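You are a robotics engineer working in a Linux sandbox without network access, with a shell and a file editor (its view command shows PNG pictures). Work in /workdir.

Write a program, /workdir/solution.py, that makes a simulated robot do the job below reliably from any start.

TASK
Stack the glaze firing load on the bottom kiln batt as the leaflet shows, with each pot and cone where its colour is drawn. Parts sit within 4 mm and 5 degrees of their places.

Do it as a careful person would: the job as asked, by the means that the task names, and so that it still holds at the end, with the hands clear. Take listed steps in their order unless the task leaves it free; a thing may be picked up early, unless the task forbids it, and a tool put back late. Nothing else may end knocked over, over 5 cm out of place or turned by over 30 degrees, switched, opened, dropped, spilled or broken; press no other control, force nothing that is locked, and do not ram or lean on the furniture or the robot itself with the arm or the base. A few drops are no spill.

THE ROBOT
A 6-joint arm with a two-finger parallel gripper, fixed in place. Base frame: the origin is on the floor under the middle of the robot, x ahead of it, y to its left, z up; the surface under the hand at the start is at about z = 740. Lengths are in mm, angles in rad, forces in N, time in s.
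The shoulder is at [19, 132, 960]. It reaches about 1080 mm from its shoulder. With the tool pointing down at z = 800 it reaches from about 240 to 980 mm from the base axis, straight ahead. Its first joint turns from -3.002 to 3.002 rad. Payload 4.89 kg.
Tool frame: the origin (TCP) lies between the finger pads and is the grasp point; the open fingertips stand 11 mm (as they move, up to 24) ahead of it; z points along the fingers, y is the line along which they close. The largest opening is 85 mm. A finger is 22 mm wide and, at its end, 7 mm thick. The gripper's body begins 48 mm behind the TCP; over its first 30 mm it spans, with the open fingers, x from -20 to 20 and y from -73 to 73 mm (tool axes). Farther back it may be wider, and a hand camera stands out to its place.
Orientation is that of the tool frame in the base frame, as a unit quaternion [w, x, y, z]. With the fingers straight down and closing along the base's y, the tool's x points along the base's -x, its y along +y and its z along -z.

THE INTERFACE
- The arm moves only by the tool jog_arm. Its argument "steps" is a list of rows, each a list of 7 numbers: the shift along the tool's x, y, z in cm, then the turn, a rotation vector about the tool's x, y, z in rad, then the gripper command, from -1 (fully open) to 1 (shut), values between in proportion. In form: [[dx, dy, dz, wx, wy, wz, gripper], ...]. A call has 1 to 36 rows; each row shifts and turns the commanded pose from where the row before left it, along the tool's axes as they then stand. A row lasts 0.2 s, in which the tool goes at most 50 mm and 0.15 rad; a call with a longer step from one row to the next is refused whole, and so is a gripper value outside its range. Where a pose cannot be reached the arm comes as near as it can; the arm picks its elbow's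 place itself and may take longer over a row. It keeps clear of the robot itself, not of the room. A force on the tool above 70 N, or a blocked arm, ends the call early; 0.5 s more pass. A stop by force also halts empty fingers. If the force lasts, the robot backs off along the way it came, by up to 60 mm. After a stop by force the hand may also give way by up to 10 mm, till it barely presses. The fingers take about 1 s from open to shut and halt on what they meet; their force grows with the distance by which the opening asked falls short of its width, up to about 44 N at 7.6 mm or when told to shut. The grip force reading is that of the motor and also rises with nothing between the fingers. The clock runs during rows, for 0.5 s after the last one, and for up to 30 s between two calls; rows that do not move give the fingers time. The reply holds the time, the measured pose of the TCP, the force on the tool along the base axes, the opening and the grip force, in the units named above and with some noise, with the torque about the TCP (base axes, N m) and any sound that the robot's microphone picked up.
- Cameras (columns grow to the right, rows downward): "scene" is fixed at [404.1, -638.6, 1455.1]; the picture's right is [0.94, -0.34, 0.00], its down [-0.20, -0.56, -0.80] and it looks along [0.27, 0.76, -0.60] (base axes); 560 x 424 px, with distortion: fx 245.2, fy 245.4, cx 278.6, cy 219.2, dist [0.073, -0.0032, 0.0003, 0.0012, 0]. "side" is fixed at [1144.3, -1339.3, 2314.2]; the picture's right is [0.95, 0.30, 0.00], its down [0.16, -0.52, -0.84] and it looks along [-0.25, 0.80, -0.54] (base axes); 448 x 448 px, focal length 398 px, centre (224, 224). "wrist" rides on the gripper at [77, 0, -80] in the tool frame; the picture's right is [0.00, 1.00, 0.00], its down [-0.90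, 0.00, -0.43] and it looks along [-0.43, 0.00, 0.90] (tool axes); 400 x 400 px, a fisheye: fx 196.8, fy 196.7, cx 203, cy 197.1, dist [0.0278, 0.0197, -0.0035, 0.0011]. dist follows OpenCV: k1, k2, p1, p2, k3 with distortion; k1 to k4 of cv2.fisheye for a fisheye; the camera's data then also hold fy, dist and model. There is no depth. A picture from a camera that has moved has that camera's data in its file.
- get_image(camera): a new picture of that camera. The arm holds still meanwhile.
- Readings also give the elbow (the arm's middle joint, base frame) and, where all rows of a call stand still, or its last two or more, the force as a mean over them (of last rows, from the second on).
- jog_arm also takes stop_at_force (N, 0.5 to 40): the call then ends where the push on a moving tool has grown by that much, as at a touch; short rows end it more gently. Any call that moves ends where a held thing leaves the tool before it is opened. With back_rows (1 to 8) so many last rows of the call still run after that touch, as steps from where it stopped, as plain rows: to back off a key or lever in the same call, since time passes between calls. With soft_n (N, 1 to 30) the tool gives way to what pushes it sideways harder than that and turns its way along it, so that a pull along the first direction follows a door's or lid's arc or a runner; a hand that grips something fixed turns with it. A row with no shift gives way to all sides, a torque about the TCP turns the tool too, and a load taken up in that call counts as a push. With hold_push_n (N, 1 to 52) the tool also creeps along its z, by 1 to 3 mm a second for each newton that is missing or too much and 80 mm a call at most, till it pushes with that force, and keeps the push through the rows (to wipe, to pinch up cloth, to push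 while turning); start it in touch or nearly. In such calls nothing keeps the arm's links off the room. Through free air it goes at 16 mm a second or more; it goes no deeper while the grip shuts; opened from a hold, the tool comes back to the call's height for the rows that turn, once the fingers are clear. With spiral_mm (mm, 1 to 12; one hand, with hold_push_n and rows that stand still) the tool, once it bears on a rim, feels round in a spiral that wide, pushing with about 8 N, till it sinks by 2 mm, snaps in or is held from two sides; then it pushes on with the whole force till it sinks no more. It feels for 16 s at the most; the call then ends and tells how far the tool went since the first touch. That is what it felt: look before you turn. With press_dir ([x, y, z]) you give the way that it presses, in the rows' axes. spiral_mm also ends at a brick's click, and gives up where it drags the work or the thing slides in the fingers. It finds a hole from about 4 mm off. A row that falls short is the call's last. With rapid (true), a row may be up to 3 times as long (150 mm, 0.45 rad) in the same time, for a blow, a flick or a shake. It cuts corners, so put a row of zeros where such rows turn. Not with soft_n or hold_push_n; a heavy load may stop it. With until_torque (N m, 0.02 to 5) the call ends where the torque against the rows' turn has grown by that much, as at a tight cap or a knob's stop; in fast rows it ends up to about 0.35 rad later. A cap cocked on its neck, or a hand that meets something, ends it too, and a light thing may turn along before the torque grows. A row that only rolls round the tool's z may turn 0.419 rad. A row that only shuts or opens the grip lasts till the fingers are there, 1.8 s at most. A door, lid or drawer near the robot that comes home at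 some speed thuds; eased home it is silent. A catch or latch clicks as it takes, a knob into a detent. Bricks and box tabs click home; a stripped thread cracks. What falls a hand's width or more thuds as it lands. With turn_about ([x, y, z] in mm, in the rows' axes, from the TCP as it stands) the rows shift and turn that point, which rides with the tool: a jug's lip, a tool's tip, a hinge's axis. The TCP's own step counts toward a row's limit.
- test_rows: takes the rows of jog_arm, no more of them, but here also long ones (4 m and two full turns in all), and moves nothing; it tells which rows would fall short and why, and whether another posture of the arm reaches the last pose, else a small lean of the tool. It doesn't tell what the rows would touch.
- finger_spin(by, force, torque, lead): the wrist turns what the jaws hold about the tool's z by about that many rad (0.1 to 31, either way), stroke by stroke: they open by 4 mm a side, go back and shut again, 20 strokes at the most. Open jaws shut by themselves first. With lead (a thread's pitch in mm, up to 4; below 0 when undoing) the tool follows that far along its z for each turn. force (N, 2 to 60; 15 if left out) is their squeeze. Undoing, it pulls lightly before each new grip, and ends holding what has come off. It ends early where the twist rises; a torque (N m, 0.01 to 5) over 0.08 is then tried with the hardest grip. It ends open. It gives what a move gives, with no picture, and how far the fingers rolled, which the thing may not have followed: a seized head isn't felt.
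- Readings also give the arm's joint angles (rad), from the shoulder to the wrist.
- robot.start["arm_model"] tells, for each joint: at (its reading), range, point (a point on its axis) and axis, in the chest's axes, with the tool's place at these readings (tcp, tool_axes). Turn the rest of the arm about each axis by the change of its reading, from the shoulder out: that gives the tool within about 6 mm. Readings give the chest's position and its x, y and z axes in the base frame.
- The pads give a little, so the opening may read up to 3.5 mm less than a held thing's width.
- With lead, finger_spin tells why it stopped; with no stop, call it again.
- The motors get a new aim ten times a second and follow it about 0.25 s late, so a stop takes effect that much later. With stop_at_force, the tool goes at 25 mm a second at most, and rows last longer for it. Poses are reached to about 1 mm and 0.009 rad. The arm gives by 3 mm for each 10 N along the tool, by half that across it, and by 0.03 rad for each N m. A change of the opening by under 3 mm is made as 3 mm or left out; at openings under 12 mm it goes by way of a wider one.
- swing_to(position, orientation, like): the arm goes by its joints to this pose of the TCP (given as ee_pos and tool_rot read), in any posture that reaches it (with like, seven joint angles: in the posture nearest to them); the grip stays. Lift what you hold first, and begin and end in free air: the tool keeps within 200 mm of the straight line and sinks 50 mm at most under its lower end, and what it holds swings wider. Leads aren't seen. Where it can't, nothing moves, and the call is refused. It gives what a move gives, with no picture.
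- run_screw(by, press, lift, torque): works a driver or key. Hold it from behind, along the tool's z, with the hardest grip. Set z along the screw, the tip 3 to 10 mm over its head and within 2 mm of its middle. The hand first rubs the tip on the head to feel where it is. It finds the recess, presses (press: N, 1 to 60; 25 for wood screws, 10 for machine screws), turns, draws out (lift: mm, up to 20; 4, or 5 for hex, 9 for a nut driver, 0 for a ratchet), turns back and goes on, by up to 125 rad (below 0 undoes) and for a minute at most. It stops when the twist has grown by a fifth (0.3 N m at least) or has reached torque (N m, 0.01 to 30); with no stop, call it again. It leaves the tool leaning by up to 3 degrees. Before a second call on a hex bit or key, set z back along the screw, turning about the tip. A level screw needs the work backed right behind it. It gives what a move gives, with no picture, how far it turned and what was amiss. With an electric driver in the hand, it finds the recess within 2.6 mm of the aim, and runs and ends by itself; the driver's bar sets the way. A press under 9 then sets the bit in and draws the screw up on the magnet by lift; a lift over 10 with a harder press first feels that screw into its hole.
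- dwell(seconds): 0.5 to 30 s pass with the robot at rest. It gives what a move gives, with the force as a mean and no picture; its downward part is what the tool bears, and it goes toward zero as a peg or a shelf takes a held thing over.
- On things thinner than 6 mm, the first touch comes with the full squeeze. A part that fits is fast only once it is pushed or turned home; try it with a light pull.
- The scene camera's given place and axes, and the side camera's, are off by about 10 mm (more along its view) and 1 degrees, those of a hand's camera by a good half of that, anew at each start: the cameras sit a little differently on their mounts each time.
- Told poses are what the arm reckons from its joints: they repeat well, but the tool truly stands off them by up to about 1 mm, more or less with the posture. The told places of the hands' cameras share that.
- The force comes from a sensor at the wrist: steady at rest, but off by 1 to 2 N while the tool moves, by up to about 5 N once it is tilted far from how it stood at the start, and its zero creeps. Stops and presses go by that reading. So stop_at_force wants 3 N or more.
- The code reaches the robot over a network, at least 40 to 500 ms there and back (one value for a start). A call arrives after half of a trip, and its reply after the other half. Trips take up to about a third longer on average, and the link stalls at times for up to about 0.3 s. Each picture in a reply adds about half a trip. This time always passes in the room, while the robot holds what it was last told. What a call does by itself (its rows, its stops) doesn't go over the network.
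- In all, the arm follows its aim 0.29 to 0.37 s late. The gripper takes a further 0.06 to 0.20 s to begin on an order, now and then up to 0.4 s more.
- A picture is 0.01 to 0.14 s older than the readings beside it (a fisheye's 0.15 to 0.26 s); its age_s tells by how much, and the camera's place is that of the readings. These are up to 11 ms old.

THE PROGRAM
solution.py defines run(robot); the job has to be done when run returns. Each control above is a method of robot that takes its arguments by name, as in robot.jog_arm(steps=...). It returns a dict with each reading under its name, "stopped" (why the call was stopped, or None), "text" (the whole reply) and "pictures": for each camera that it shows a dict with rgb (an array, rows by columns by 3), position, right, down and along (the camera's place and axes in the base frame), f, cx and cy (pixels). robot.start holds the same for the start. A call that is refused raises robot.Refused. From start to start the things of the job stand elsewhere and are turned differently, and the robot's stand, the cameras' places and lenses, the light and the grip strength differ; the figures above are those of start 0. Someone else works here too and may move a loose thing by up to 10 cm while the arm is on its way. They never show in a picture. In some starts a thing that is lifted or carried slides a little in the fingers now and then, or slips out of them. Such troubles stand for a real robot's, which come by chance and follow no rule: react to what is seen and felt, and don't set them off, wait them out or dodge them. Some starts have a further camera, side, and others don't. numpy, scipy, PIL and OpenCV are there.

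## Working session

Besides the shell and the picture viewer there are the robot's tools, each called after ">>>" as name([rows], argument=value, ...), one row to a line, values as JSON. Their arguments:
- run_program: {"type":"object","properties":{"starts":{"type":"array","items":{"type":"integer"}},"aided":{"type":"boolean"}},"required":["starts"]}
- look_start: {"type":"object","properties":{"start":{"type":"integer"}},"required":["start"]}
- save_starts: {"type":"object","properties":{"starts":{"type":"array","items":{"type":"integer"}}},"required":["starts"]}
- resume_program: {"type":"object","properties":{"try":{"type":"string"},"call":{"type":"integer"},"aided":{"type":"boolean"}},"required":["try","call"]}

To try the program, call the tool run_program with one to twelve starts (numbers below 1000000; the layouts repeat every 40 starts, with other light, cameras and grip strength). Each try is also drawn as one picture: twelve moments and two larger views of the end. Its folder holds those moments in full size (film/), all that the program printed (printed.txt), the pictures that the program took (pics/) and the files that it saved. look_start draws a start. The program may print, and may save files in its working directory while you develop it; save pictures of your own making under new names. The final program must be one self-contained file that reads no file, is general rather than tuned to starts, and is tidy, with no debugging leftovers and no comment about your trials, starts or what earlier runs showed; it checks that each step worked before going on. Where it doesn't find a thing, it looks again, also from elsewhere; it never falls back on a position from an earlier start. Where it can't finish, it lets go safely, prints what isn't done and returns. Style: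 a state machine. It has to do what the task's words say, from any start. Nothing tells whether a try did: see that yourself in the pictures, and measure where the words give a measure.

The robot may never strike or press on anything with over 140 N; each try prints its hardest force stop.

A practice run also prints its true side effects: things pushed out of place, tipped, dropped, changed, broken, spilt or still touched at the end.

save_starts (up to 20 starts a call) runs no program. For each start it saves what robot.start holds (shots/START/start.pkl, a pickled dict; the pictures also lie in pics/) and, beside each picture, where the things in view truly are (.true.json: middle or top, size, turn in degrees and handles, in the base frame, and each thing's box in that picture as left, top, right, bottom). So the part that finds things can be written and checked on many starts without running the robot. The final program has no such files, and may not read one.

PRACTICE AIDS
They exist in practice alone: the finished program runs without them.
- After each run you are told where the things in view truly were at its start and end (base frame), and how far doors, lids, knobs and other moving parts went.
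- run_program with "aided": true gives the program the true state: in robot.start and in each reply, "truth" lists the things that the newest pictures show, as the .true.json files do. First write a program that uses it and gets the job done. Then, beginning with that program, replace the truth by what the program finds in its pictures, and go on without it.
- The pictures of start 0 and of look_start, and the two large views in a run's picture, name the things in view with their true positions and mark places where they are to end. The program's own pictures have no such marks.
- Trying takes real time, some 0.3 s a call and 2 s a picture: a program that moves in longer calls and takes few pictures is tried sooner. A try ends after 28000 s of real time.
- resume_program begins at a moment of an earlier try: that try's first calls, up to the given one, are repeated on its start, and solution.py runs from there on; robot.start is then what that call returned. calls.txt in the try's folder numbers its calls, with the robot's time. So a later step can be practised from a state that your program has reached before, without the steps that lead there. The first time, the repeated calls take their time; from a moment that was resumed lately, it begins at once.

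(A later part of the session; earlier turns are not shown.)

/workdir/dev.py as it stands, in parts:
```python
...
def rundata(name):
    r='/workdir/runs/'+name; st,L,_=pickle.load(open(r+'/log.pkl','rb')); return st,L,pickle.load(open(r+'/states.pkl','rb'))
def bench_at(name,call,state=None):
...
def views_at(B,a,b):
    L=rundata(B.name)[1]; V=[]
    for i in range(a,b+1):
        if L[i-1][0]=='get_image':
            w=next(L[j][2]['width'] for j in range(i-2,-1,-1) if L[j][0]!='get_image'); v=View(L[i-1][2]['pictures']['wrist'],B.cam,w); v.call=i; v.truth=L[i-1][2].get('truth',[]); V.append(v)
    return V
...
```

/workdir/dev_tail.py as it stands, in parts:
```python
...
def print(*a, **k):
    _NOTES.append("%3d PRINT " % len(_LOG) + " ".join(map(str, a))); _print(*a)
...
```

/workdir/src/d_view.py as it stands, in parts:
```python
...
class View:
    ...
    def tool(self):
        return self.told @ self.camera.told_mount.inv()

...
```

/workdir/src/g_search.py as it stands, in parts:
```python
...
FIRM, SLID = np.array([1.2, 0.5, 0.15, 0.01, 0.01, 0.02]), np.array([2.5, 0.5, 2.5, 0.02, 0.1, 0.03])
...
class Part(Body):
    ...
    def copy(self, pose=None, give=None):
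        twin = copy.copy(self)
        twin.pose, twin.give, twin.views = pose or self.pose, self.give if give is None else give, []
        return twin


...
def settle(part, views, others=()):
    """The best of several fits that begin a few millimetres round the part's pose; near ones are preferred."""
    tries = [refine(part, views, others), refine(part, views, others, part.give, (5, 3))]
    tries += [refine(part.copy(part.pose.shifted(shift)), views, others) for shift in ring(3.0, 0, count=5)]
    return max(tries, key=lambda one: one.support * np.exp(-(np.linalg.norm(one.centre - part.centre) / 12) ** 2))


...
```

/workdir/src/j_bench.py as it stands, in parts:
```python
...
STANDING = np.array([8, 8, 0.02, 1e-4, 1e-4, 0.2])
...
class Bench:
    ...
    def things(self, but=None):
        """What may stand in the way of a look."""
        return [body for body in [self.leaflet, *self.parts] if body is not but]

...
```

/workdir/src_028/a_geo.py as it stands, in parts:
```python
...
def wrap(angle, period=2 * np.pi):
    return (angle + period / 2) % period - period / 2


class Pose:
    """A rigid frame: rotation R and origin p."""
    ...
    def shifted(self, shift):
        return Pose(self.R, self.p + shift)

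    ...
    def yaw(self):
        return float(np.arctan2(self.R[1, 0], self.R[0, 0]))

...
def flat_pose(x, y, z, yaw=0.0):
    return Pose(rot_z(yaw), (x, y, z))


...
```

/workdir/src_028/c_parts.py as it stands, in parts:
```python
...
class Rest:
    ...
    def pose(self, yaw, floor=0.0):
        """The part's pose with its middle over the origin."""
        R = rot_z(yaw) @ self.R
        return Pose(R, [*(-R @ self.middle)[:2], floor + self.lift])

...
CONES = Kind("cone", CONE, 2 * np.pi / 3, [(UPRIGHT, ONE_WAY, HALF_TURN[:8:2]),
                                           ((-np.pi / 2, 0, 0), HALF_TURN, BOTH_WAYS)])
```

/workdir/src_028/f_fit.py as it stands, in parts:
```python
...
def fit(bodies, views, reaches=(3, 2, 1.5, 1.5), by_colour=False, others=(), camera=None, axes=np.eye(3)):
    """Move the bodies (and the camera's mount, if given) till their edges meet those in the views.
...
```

```bash
cd /workdir; export OMP_NUM_THREADS=1 OPENBLAS_NUM_THREADS=1; cat > t_yaw.py <<'E'
from dev import *
out=[]
for f in sorted(glob.glob('runs/02[1-8]_*/states.pkl'))[::-1]:
    name=f.split('/')[1]
    try: st,L,S=rundata(name)
    except Exception: continue
    for i,(c,n,D) in enumerate(S):
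        if n=='LOCATE' and i+1<len(S) and S[i+1][1]=='PICK':
            B=bench_at(name,c,'LOCATE'); P=B.mine
            if P is None or P.kind is not CONES or P.pose.tilt>0.3 or P.pose.p[2]>760: continue
            V=views_at(B,c+1,S[i+1][0])
            if not V: continue
            v=V[-1]; T=[t for t in v.truth if P.colour in t['name'] and 'cone' in t['name'] and 'firing' in t['name']]
            if not T: continue
            out.append((name,c,P.colour,P.pose.R,P.pose.p,T[0]['yaw'],T[0]['centre']))
            err=lambda p: round(np.degrees(wrap(p.yaw-np.radians(T[0]['yaw']),2*np.pi/3)))
            tries=[settle(P.copy(P.pose@flat_pose(0,0,0,t),STANDING),[v],B.things(P)) for t in np.radians([0,30,-30,60])]
            print(name,c,P.colour,'prior',err(P.pose),' '.join('%d:%.2f/%.1f'%(err(t.pose),t.support,np.linalg.norm(t.centre-P.centre)) for t in tries),flush=True)
    rundata.cache_clear()
E
timeout 560 python t_yaw.py > yaw.txt; wc -l yaw.txt; python - <<'E'
import re
R=[]
for l in open('/workdir/yaw.txt'):
    w=l.split(); t=[(int(a),float(b),float(c)) for a,b,c in re.findall(r'(-?\d+):([\d.]+)/([\d.]+)',l)]
    best=max(t,key=lambda x:x[1])
    if abs(t[0][0])>8 or abs(best[0])>8 or abs(int(w[4]))>12: print(l.strip())
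E
```

```text
98 yaw.txt
028_start2208 293 red prior -35 60:0.66/2.7 1:0.67/3.9 52:0.68/3.3 46:0.67/1.7
026_start2107 313 grey prior 18 13:0.38/2.8 38:0.35/1.6 0:0.42/2.6 -18:0.36/4.1
```

```bash
cd /workdir; export OMP_NUM_THREADS=1 OPENBLAS_NUM_THREADS=1; grep -n "move=m" dev_tail.py | cut -c1-400; cat > t_flip.py <<'E'
from dev import *
for f in sorted(glob.glob('runs/02[3-8]_*/states.pkl'))[::-1]:
    name=f.split('/')[1]
    try: st,L,S=rundata(name)
    except Exception: continue
    for i,(c,n,D) in enumerate(S):
        if n=='PLACE' and S[i-2][1]=='PICK':
            B=bench_at(name,c,'PLACE'); P=B.mine
            if P is None or P.kind is not CONES: continue
            V=views_at(B,c+1,c+1)
            if not V: continue
            v=V[0]; hold=Pose(*D['move']['hold']); T=[t for t in v.truth if P.colour in t['name'] and 'firing' in t['name']]
            flip=hold@flat_pose(0,0,0,np.pi/3); flip=flip.shifted(np.array([0,-2*hold.p[1],0]))
            r=[]
            for h in (hold,flip):
                best=None
                for reaches in ((3,2,1.5,1.5),(1.5,1.5),(0.8,)):
                    one=P.copy(v.tool@h,FIRM); fit([one],[v],reaches,others=B.things(P),axes=v.tool.R)
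                    if best is None or one.support>best.support: best=one
                r.append('%.2f/%d'%(best.support,best.seen))
            print(name,c,P.colour,'y%.1f'%hold.p[1],T and round(np.degrees(wrap((v.tool@hold).yaw-np.radians(T[0]['yaw']),2*np.pi/3))),*r,flush=True)
    rundata.cache_clear()
E
timeout 560 python t_flip.py > flip.txt; head -12 flip.txt; python - <<'E'
import re,numpy as np
d=[]
for l in open('/workdir/flip.txt'):
    a,b=[float(x) for x in re.findall(r'([\d.]+)/',l)]; d.append(b-a)
    if b-a>-0.08: print(l.strip())
print(len(d),np.percentile(d,[0,10,50,90,100]))
E
```

```text
17:                mount=P(c.told_mount), error=c.error, cast=c.cast, move=m and dict(goal=P(m.goal), hold=P(m.hold), tool=P(m.tool), place=m.place and b.places.index(m.place)))
028_start2238 252 white y-2.2 -1 0.49/34 0.11/25
028_start2238 268 grey y-2.2 [] 0.68/39 0.12/29
028_start2238 284 red y-2.2 1 0.74/40 0.23/36
028_start2236 294 white y-2.2 -1 0.59/27 0.25/34
028_start2236 311 red y-2.3 0 0.74/36 0.30/43
028_start2236 335 grey y-2.2 [] 0.44/29 0.29/30
028_start2236 353 grey y2.2 [] 0.74/28 0.19/22
028_start2226 269 white y-2.2 0 0.54/32 0.10/25
028_start2226 284 grey y-2.2 [] 0.76/35 0.15/31
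028_start2226 300 red y-2.2 0 0.76/37 0.15/30
028_start2221 281 white y-2.2 1 0.66/25 0.21/23
028_start2221 296 grey y-2.2 [] 0.72/30 0.20/35
028_start2208 301 red y2.2 59 0.23/40 0.47/37
027_start2129 414 grey y-2.2 [] 0.48/25 0.41/36
026_start2107 381 grey y-2.2 0 0.41/24 0.35/31
026_start2102 280 white y-2.2 0 0.41/31 0.52/23
026_start2093 357 white y0.0 8 0.25/35 0.32/18
026_start2085 388 red y-0.0 -2 0.33/66 0.40/36
026_start2085 429 red y0.0 -30 0.15/75 0.21/25
123 [-0.63  -0.58  -0.43  -0.172  0.24 ]
```

```bash
cd /workdir; pgrep -fa t_survey; wc -l survey_new.txt; grep -v "lack \[\] false \[\]" survey_new.txt | head -30; wc -l src/*; ls runs | tail -12
```

```text
56 survey_new.txt
Traceback (most recent call last):
  File "/workdir/t_survey.py", line 19, in <module>
    B.scan(V,B.area@flat_pose(0,-180,0),(1200,720)); j_bench.fit_guesses=fg
    ~~~~~~^^^^^^^^^^^^^^^^^^^^^^^^^^^^^^^^^^^^^^^^^
  File "/workdir/src/j_bench.py", line 317, in scan
    self.parts += found or self.search(volume, kind, colour, count, doubtful)
                           ~~~~~~~~~~~^^^^^^^^^^^^^^^^^^^^^^^^^^^^^^^^^^^^^^^
  File "/workdir/src/j_bench.py", line 290, in search
    guesses = volume.guesses(kind, colour, known, floors, count + 2)
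  File "/workdir/src/g_search.py", line 106, in guesses
    responses = np.array([self.response(agreement, kind.shape, pose) for pose in poses])
                          ~~~~~~~~~~~~~^^^^^^^^^^^^^^^^^^^^^^^^^^^^^
  File "/workdir/src/g_search.py", line 90, in response
    for level, z in zip(agreement, self.heights):
                    ~~~^^^^^^^^^^^^^^^^^^^^^^^^^
TypeError: 'float' object is not iterable
   178 src/a_geo.py
   135 src/b_shape.py
    94 src/c_parts.py
   181 src/d_view.py
   125 src/f_fit.py
   409 src/g_search.py
   415 src/h_plan.py
    73 src/i_arm.py
   360 src/j_bench.py
   583 src/k_job.py
  2553 total
027_start2142
027_start2148
027_start2151
027_start2156
028_start2208
028_start2211
028_start2218
028_start2221
028_start2226
028_start2235
028_start2236
028_start2238
```

```bash
cd /workdir; tail -20 survey_new.txt; cat t_survey.py; cat src/g_search.py
```

```text
023_start1181 [0.005, -0.02] lack [] false [] weakest white cone 0.48 setters [0.64, 0.55, 0.57] junk ('white', 'cone', 0.22) 18
023_start1178 [0.099, -0.053] lack [] false [] weakest white prop 0.29 setters [0.55, 0.54, 0.5] junk ('white', 'cone', 0.33) 31
023_start1169 [-0.008, 0.005] lack [] false [] weakest grey cone 0.46 setters [0.59, 0.53, 0.51] junk ('white', 'cone', 0.18) 19
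023_start1168 [-0.009, -0.004] lack [] false [] weakest white prop 0.47 setters [0.66, 0.59, 0.56] junk ('white', 'cone', 0.26) 21
Traceback (most recent call last):
  File "/workdir/t_survey.py", line 19, in <module>
    B.scan(V,B.area@flat_pose(0,-180,0),(1200,720)); j_bench.fit_guesses=fg
    ~~~~~~^^^^^^^^^^^^^^^^^^^^^^^^^^^^^^^^^^^^^^^^^
  File "/workdir/src/j_bench.py", line 317, in scan
    self.parts += found or self.search(volume, kind, colour, count, doubtful)
                           ~~~~~~~~~~~^^^^^^^^^^^^^^^^^^^^^^^^^^^^^^^^^^^^^^^
  File "/workdir/src/j_bench.py", line 290, in search
    guesses = volume.guesses(kind, colour, known, floors, count + 2)
  File "/workdir/src/g_search.py", line 106, in guesses
    responses = np.array([self.response(agreement, kind.shape, pose) for pose in poses])
                          ~~~~~~~~~~~~~^^^^^^^^^^^^^^^^^^^^^^^^^^^^^
  File "/workdir/src/g_search.py", line 90, in response
    for level, z in zip(agreement, self.heights):
                    ~~~^^^^^^^^^^^^^^^^^^^^^^^^^
TypeError: 'float' object is not iterable
from dev import *
import dev, j_bench, g_search
def truth(name,c):
    T={}
    for l in rundata(name)[1][:c]:
        for t in l[2].get('truth',[]): T[(t['name'],tuple(t['centre']))]=t
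    return list(T.values())
names=sys.argv[1:]
for name in names:
    try:
        st,L,S=rundata(name); c=[s for s in S if s[1]=='CHOOSE'][0][0]; B=bench_at(name,c,'CHOOSE')
    except Exception as e: continue
    t0=time.process_time(); old=[p for p in B.parts if p.kind not in(BATTS,SHELVES)]; V=views_at(B,1,c); B.parts=B.plates(); B.fixtures=B.fixtures[:1]; c0=B.cam.cast
    if hasattr(g_search,'learn_cast'): learn_cast(B.cam,B.plates()+B.boards,V)
    cands=[]; fg=j_bench.fit_guesses
    def spy(*a):
        r=fg(*a); cands.extend(r); return r
    j_bench.fit_guesses=spy
    B.scan(V,B.area@flat_pose(0,-180,0),(1200,720)); j_bench.fit_guesses=fg
    T=truth(name,c)
    def real(p): return any(p.kind.name in t['name'] and np.linalg.norm(np.subtract(t['centre'],p.centre))<12 for t in T) or any(o.kind is p.kind and np.linalg.norm(o.centre-p.centre)<8 for o in old)
    new=[p for p in B.parts if p.kind not in(BATTS,SHELVES)]
    junk=[p for p in cands if not real(p) and p.seen>50 and B.within(p.centre) and not any(overlap(p,o) for o in B.things())]
    j=max(junk,key=lambda p:p.score,default=None); w=min(new,key=lambda p:p.score)
    print(name,F(B.cam.cast-c0,3),'lack',[(k.name,c,n) for k,c,n in B.lacking()],'false',[(p.kind.name,F(p.centre,0),round(p.score,2)) for p in new if not real(p)],'weakest',w.colour,w.kind.name,round(w.score,2),'setters',F([p.score for p in new if p.kind is SETTERS],2),'junk',j and (j.colour,j.kind.name,round(j.score,2)),round(time.process_time()-t0),flush=True)
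    rundata.cache_clear()
from f_fit import *
# ---------------------------------------------------------------- searching for parts

LOOSE = np.array([15, 15, 5, 0.15, 0.15, 0.4])
PLATE = np.array([30, 30, 2, 1e-4, 1e-4, 0.5])
FIRM, SLID = np.array([1.2, 0.5, 0.15, 0.01, 0.01, 0.02]), np.array([2.5, 0.5, 2.5, 0.02, 0.1, 0.03])
SWINGS = np.radians([0, 8, -8, 17, -17, 28, -28])
SLIDES = [(0, down) for down in range(-4, 25, 4)] + [(ahead, down) for ahead in (-12, -6, 6, 12) for down in (0, 7)]
SHELF_REST_Z = BOARD_Z + 20.0
FOUND, SURE = 0.26, 0.45
TILE = 72.0


class Part(Body):
    """A body of a known kind and colour."""

    def __init__(self, kind, colour, pose, give=LOOSE):
        super().__init__(kind.shape, pose, give, colour)
        self.kind, self.held, self.views, self.lead = kind, False, [], 1.0

    @property
    def sunk(self):
        """A standing cone's foot is out of sight in its hole."""
        return 12.0 if self.kind is CONES and self.pose.tilt < 0.5 and not self.held else -np.inf

    @property
    def score(self):
        return self.support * self.match

    @property
    def rank(self):
        """The score, with a lead for parts that stand as they should, and for those that stood there before."""
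        return self.score * self.lead * (1.0 if self.pose.tilt < 0.7 else 0.7)

    def copy(self, pose=None, give=None):
        twin = copy.copy(self)
        twin.pose, twin.give, twin.views = pose or self.pose, self.give if give is None else give, []
        return twin


def unhidden(view, colour, known):
    """1 where the picture can tell about this colour: not on the hand, the leaflet or things of that colour."""
    screens = [body for body in known if body.colour == colour or body.shape is LEAFLET]
    key = tuple(body.pose for body in screens)
    if view.maps.get("screens") != key:
        view.maps["screens"], view.maps["unhidden"] = key, view.clear * (1 - view.covered(screens))
    return view.maps["unhidden"]


class Volume:
    """A grid of points over a level frame, which tells where all views agree on a colour."""

    def __init__(self, views, frame, size, step, heights):
        self.views, self.frame, self.step, self.heights = views, frame, step, np.asarray(heights, float)
        self.xs, self.ys = (np.arange(-half, half + 1, step) for half in np.array(size) / 2)
        x, y = np.meshgrid(self.xs, self.ys)
        plan = frame.to_world(np.dstack([x, y, np.full(x.shape, -frame.p[2])]))
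        self.pixels = [np.vstack([view.pixels(plan + z * UP).round().astype(np.int16) for z in heights])
                       for view in views]
        distances = [np.linalg.norm(plan + np.mean(heights) * UP - view.place.p, axis=2) for view in views]
        self.weights = [(400 / distance).astype(np.float32) ** 2 for distance in distances]

    def agreement(self, colour, known=()):
        votes, voters, layout = 0.0, 0.25, (len(self.heights), len(self.ys), len(self.xs))
        for view, pixels, weight in zip(self.views, self.pixels, self.weights):
            say = weight * sample(unhidden(view, colour, known), pixels).reshape(layout)
            votes, voters = votes + say * view.likeness(colour, pixels).reshape(layout), voters + say
        return votes / voters

    def tiles(self, colour, known):
        """The middles of the square tiles in which some of the colour shows."""
        patches = cv2.blur(self.agreement(colour, known).max(0), (4, 4)) > 0.6
        rows, columns = np.nonzero(patches)
        cells = np.unique(np.column_stack([self.xs[columns], self.ys[rows]]) // TILE, axis=0)
        return [self.frame @ flat_pose(*(cell + 0.5) * TILE, 0) for cell in cells]

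    def lookup(self, agreement, points):
        """The agreement at points of the room."""
        x, y, _ = np.moveaxis(self.frame.to_local(points), -1, 0)
        level = np.interp(points[..., 2], self.heights, np.arange(len(self.heights)))
        return ndimage.map_coordinates(agreement, [level, (y - self.ys[0]) / self.step, (x - self.xs[0]) / self.step],
                                       order=1)

    def response(self, agreement, shape, pose):
        """For each place, how much better the colour is agreed on inside the shape than around it."""
        half = int(shape.radius / self.step) + 3
        x, y = np.meshgrid(*[self.step * np.arange(-half, half + 1)] * 2)
        heights = pose.to_world(shape.corners)[:, 2]
        inside = count = 0.0
        for level, z in zip(agreement, self.heights):
            if heights.min() < z < heights.max():
                gap = shape.gap(pose.to_local(np.dstack([x, y, np.full(x.shape, z)])))
                core = (gap < 0).astype(np.float32)
                rim = cv2.dilate(core, np.ones((7, 7))) - cv2.dilate(core, np.ones((3, 3)))
                if core.any():
                    kernel = core - rim * core.sum() / rim.sum()
                    inside += cv2.filter2D(level, -1, kernel, borderType=cv2.BORDER_CONSTANT)
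                    count += core.sum()
        return inside / count if count else np.zeros_like(agreement[0])

    def guesses(self, kind, colour, known, floors, count):
        """Likely poses for parts of a kind, as (strength, pose), the likeliest first."""
        agreement, found = self.agreement(colour, known), []
        for rest in kind.rests:
            poses = [rest.pose(yaw, floor) for floor in floors for yaw in rest.headings]
            responses = np.array([self.response(agreement, kind.shape, pose) for pose in poses])
            best = responses.max(0)
            for _ in range(count):
                row, column = np.unravel_index(best.argmax(), best.shape)
                if best[row, column] < 0.15:
                    break
                spot = self.frame @ flat_pose(self.xs[column], self.ys[row], -self.frame.p[2])
                pose = poses[responses[:, row, column].argmax()]
                variants = [spot @ flat_pose(0, 0, 0, turn) @ pose for turn in rest.turns]
                found.append((float(best[row, column]), variants))
                cv2.circle(best, (int(column), int(row)), int(max(22.0, 0.6 * kind.shape.radius) / self.step), 0, -1)
        return sorted(found, key=lambda guess: -guess[0])


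def nearest_views(views, point, count, known=()):
    """The views that show the point from closest by."""
    screens = [body for body in known if body.shape is LEAFLET]
    showing = [view for view in views if view.shows(view.pixels(point))[0]
               and not any(screen.hides(point[None], view.place.p)[0] for screen in screens)]
    return sorted(showing, key=lambda view: np.linalg.norm(view.place.p - point))[:count]


def pixels_inside(body, view, others):
    """Where a view shows points of a body. Pale ones only count by their top, as a flank takes on its floor's hue."""
    points = body.shape.roof(body.pose.R[2]) if body.colour in SLAB_TINTS else body.shape.inner
    points = body.pose.to_world(points[points[:, 2] > body.sunk])
    pixels = view.pixels(points)
    keep = view.shows(pixels)
    for other in in_the_way(others, body, view.place.p):
        keep &= ~other.hides(points, view.place.p)
    return pixels[None], keep


def colour_inside(body, views, others=()):
    """How much the visible points of a body look like its colour."""
    inside = []
    for view in views:
        pixels, keep = pixels_inside(body, view, others)
        inside.extend(view.likeness(body.colour, pixels)[0][keep])
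    return inside


def colour_match(body, views, others=()):
    """How much of the body has its colour, less how much of its surroundings has."""
    inside, outside = colour_inside(body, views, others), []
    for view in views:
        _, pixels, normals, kinds = visible_contour(body, view, in_the_way(others, body, view.place.p))
        around = (pixels + 3.5 * normals)[None, kinds == OUTLINE]
        if around.size:
            usable = sample(unhidden(view, body.colour, others), around) > 0
            outside.extend(view.likeness(body.colour, around)[usable])
    return float(np.mean(inside) - sum(outside) / (len(outside) + 20)) if len(inside) > 10 else 0.0


def refine(part, views, others=(), rough_give=None, rough=(7, 5, 3), axes=np.eye(3)):
    """A copy of the part, fitted by its edges and rated. With a rough give it is first fitted by its colour."""
    fitted = part.copy(give=rough_give)
    if rough_give is not None:
        fit([fitted], views, rough, by_colour=True, others=others, axes=axes)
    fitted.give = part.give
    fit([fitted], views, (3.5, 2.5, 1.5, 1.5), others=others, axes=axes)
    fitted.match = colour_match(fitted, views, others)
    return fitted


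def settle(part, views, others=()):
    """The best of several fits that begin a few millimetres round the part's pose; near ones are preferred."""
    tries = [refine(part, views, others), refine(part, views, others, part.give, (5, 3))]
    tries += [refine(part.copy(part.pose.shifted(shift)), views, others) for shift in ring(3.0, 0, count=5)]
    return max(tries, key=lambda one: one.support * np.exp(-(np.linalg.norm(one.centre - part.centre) / 12) ** 2))


def polish(part, views, others=()):
    """The best of several fits for a part that may also be tilted."""
    tries = [refine(part, views, others, give) for give in (None, LEVEL, LOOSE)]
    start = max(tries[:2], key=lambda one: one.score)
    for lean in 0.25 * np.array([(1, 0, 0), (-1, 0, 0), (0, 1, 0), (0, -1, 0)]):
        tries.append(refine(part.copy(start.pose.turned(lean, start.centre)), views, others))
    return max(tries, key=lambda one: one.score)


def right_way_round(part, views, others):
    """The part's pose; a lying prop's is turned end for end if its white spigot shows at the other end."""

    def spigot_shows(pose):
        spigot, stem = (Body(shape, pose, colour="white") for shape in (SPIGOT, STEM))
        return np.subtract(colour_inside(spigot, views, [stem, *others]), 0.6).sum()

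    if part.kind is not PROPS or abs(part.pose.R[2, 2]) > 0.7:
        return part.pose
    return max(part.pose, part.pose @ Pose(rot(OVERTURNED), PROP_HEIGHT * UP), key=spigot_shows)


def find_in_hand(part, view, holds, others):
    """The held part as the view shows it: in one of the holds that it had, unless it has plainly slid or swung."""
    tool = view.tool
    pads, across = tool.to_world((0, 0, fingertip(view.opening) - 9)), tool.R[:, 1]

    def fitted(pose, give, reaches):
        one = part.copy(pose, give)
        fit([one], [view], reaches, others=others, axes=tool.R)
        return one

    def coloured(one):
        return np.mean(colour_inside(one, [view], others) or 0.0)

    def gain(one):
        """How many more edge points it explains, less a toll for the slide and the swing."""
        slide = (one.pose.to_world(firm.pose.to_local(pads)) - pads) / [4, 4, 12]
        toll = 4 + 0.05 * one.seen + slide @ slide + (apart(one.pose, firm.pose)[1] / 0.25) ** 2
        return one.support * one.seen - firm.support * max(firm.seen, one.seen) - toll if one.support > 0.35 else -1

    last = part.copy(tool @ holds[-1], FIRM)
    shown, unscreened = (len(visible_contour(last, view, screens)[0]) for screens in (others, ()))
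    if shown < 0.7 * unscreened:
        return last
    fits = [(fitted(tool @ hold, FIRM, reaches), (tool @ hold).to_world(part.shape.middle))
            for hold in holds for reaches in ((3, 2, 1.5, 1.5), (1.5, 1.5), (0.8,))]
    firm = max(fits, key=lambda pair: pair[0].support - 0.03 * np.linalg.norm(pair[0].centre - pair[1]) ** 2)[0]
    tries = [fitted(last.pose.turned(swing * across, pads).shifted(ahead * np.cross(across, UP) - down * UP),
                    SLID, (5, 3, 2, 1.5, 1.5)) for swing in SWINGS for ahead, down in SLIDES]
    slid = [one for one in tries if gain(one) > 0 and coloured(one) > coloured(firm) - 0.15]
    return max(slid, key=gain, default=firm)


def rides_on(body, base):
    """Whether a body stands in a hollow of another."""
    shape, seats = HOLLOWS.get(base.shape, (None, None))
    return (body.shape is shape and body.pose.tilt < 0.3
            and np.linalg.norm(base.pose.to_world(seats) - body.pose.p, axis=1).min() < 7)


def overlap(a, b):
    """Whether two bodies claim much of the same space."""
    if np.linalg.norm(a.centre - b.centre) > a.shape.radius + b.shape.radius or rides_on(a, b) or rides_on(b, a):
        return False
    return max((one.gap(other.pose.to_world(other.shape.inner)) < 0).mean() for one, other in ((a, b), (b, a))) > 0.15


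def outline_guesses(views, tiles, kind, known, count):
    """Likely poses by edges alone, for a part that doesn't stand out in colour. The tiles lie on their floors."""
    steps = np.arange(1.5 - TILE / 2, TILE / 2, 3.0)
    shifts = np.array([(x, y, 0) for x in steps for y in steps])
    grains, found = {}, []
    for view in views:
        explained = view.covered([body for body in known if body.shape not in (BATT, SHELF)], 3)
        for plate in (body for body in known if body.shape in (BATT, SHELF)):
            for column, row in visible_contour(plate, view)[1]:
                cv2.circle(explained, (round(column), round(row)), 3, 1, -1)
        grains[view] = view.grain * (view.clear * (1 - explained))[..., None]
    for tile in tiles:
        near = nearest_views(views, tile.p + 20 * UP, 4, known)
        for rest in kind.rests:
            for yaw in rest.headings:
                body, scores = Body(kind.shape, tile @ rest.pose(yaw)), np.zeros(len(shifts))
                for view in near:
                    points, _, normals, _ = (a[::3] for a in visible_contour(body, view))
                    if len(points):
                        pixels = view.pixels(body.pose.to_world(points) + (shifts @ tile.R.T)[:, None])
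                        x, y = normals.T
                        scores += (sample(grains[view], pixels) * np.c_[x * x - y * y, 2 * x * y]).sum(2).mean(1)
                spot = tile @ Pose(p=shifts[scores.argmax()])
                found.append((scores.max() / (len(near) + 1), [spot @ rest.pose(yaw + turn) for turn in rest.turns]))
    chosen = []
    for strength, poses in sorted(found, key=lambda guess: -guess[0])[:40]:
        if all(np.linalg.norm(poses[0].p - other[0].p) > 14 for _, other in chosen):
            chosen.append((strength, poses))
    return chosen[:count]


def fit_guesses(guesses, kind, colour, views, known):
    """A fitted and rated part for each guess that is worth it."""
    parts = []
    for strength, poses in guesses:
        if strength > 0.4 * guesses[0][0]:
            tries = [Part(kind, colour, pose) for pose in poses]
            near = nearest_views(views, tries[0].centre, 5, known)
            fits = [refine(one, near, known, give) for one in tries for give in (LEVEL, None)]
            best = max(fits, key=lambda one: one.score)
            if best.score > 0.1 and not any(overlap(best, other) and best.rank < 0.5 * other.rank for other in parts):
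                best = max(best, polish(best, near, known), key=lambda one: one.score)
            best.views = near
            parts.append(best)
    return parts


def find_plates(views, camera):
    """The batt and the shelf, or None. They also calibrate the camera."""
    volume = Volume(views, flat_pose(500, 100, 0), (1200, 2000), 8, [TABLE_Z + 6, SHELF_REST_Z + 4])
    pairs = [(strength + other_strength, batt[0], shelf[0])
             for strength, batt in volume.guesses(BATTS, "white", [], [TABLE_Z], 3)
             for other_strength, shelf in volume.guesses(SHELVES, "white", [], [SHELF_REST_Z], 3)
             if np.linalg.norm(batt[0].p - shelf[0].p) > 140]
    for _, batt, shelf in sorted(pairs, key=lambda pair: -pair[0]):
        plates = [Part(BATTS, "white", batt, LEVEL), Part(SHELVES, "white", shelf, PLATE)]
        fit(plates, views, (10, 8, 6), by_colour=True, camera=camera)
        fit(plates, views, (5, 4, 3, 2), camera=camera)
        for shifts in (ring(10.0, 0, count=6), []):
            for plate in plates:
                reseat(plate, views, shifts)
            fit(plates, views, (4, 3, 2, 1.5, 1.5), camera=camera)
        if min(plate.support for plate in plates) > 0.38:
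            return plates
        camera.correct(np.zeros(6))
    return None


def reseat(plate, views, shifts=()):
    """Put a plate where it fits best: either way round, and from its own or a shifted start."""
    tries = [plate.copy(plate.pose.shifted(shift) @ flat_pose(0, 0, 0, turn))
             for shift in [0.0, *shifts] for turn in BOTH_WAYS]
    for one in tries:
        fit([one], views, (4, 3, 2, 1.5) if len(shifts) else (2, 1.5))
    plate.pose = max(tries, key=lambda one: one.support).pose


def learn_cast(camera, slabs, views):
    """Note how the light tints the plates and the boards, where they aren't overexposed."""
    shifts = []
    for slab in slabs:
        for view in nearest_views(views, slab.centre, 5):
            pixels, keep = pixels_inside(slab, view, slabs)
            colours = sample(view.smooth, pixels)[0]
            shifts.extend(np.column_stack(tints(colours[keep & (colours.max(1) < 250)])) - SLAB_TINTS[slab.colour])
    if len(shifts) > 60:
        camera.cast = np.median(shifts, axis=0)
    for view in views:
        view.forget()


def find_leaflet(views, plates):
    """The leaflet that faces the batt, or None."""
    batt = plates[0].pose
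    volume = Volume(views, flat_pose(*batt.p[:2], 0), (1400, 1400), 10, np.arange(745, 1040, 20))
    agreement = volume.agreement("white", plates)
    across, up = np.linspace(-195, 195, 5), np.linspace(15, 290, 5)
    page = [(x, y, 0) for x in across for y in up]
    beside = ([(x, y, 0) for x in (-226, 226) for y in up] + [(x, 320, 0) for x in across]
              + [(x, -8, 14) for x in np.repeat(across, 2)])
    weights = np.repeat([1 / len(page), -1 / len(beside)], [len(page), len(beside)])
    slope = Pose(rot((LEAFLET_SLOPE, 0, 0)), (0, 0, TABLE_Z + 3.5))
    offsets = np.array([(x, y, 0) for x in range(-360, 361, 15) for y in range(75, 480, 15)], float)
    guesses = []
    for yaw in np.radians(np.arange(0, 360, 5)):
        facing = flat_pose(*batt.p[:2], 0, yaw)
        scores = volume.lookup(agreement, facing.to_world(offsets[:, None] + slope.to_world(page + beside))) @ weights
        guesses.append((scores.max(), facing @ slope.shifted(offsets[scores.argmax()])))
    leaflets = [Body(LEAFLET, pose, LEVEL, "white") for _, pose in sorted(guesses, key=lambda guess: -guess[0])[:3]]
    for leaflet in leaflets:
        fit([leaflet], views, (14, 10, 7, 5, 3), by_colour=True)
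        fit([leaflet], views, (4, 3, 2, 1.5))
    best = max(leaflets, key=lambda leaflet: leaflet.support)
    return best if best.support > 0.25 else None


def find_boards(views, frame, size, known):
    """The wooden boards that the parts are laid out on."""
    boards = []
    for _, (pose,) in Volume(views, frame, size, 6, [BOARD_Z - 1]).guesses(BOARDS, "board", [], [TABLE_Z], 3):
        board = Body(BOARD, pose, LEVEL, "board")
        fit([board], views, (12, 8, 5), by_colour=True, others=known)
        fit([board], views, (4, 3, 2), others=known)
        if board.support > 0.3 and not any(overlap(board, other) for other in boards):
            boards.append(board)
    return boards


# ---------------------------------------------------------------- reading the leaflet

POT_COLOURS = ["blue", "yellow", "teal", "pink", "green"]

# Where the page shows the pots on the setters (step 3), and the pots and cones of the finished load.
DRAWN_LOWER_POTS = [(34.5, 238.5), (47.2, 223.0), (73.0, 233.0)]
DRAWN_UPPER_POTS = [(-120.5, 78.5), (-75.5, 70.5)]
DRAWN_CONES = [(-117.5, 61.0), (-104.8, 59.5), (-93.1, 58.5)]


def drawn_colours(view, leaflet, spots, half_width):
    """The colour that a view shows at each spot of the page."""
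    patch = np.array([(x, y, 0) for x in np.linspace(-half_width, half_width, 5) for y in np.linspace(-3, 3, 7)])
    pixels = view.pixels(leaflet.pose.to_world(np.array([(*spot, 0) for spot in spots])[:, None] + patch))
    if not sample(view.clear, pixels).all():
        return None
    return np.median(sample(view.rgb, pixels), axis=1)


def name_pots(colours, cast):
    """The names of the five pots' colours, or None if they aren't plain."""
    drawn = np.column_stack(tints(colours)) - cast - NEUTRAL
    known = np.array([COLOURS[name][:2] for name in POT_COLOURS]) - NEUTRAL
    agreement = unit(drawn) @ unit(known).T
    best = agreement.argmax(1)
    plain = len(set(best)) == 5 and agreement.max(1).min() > 0.8 and np.linalg.norm(drawn, axis=1).min() > 0.12
    return [POT_COLOURS[index] for index in best] if plain else None


def name_cones(colours):
    """The names of the three cones' colours, or None if they aren't plain."""
    redness, brightness = tints(colours)[0], colours.mean(1)
    *others, red = np.argsort(redness)
    grey, white = sorted(others, key=lambda index: brightness[index])
    if redness[red] - redness[others].max() < 0.15 or brightness[white] < 1.25 * brightness[grey]:
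        return None
    return [{red: "red", white: "white", grey: "grey"}[index] for index in range(3)]
```

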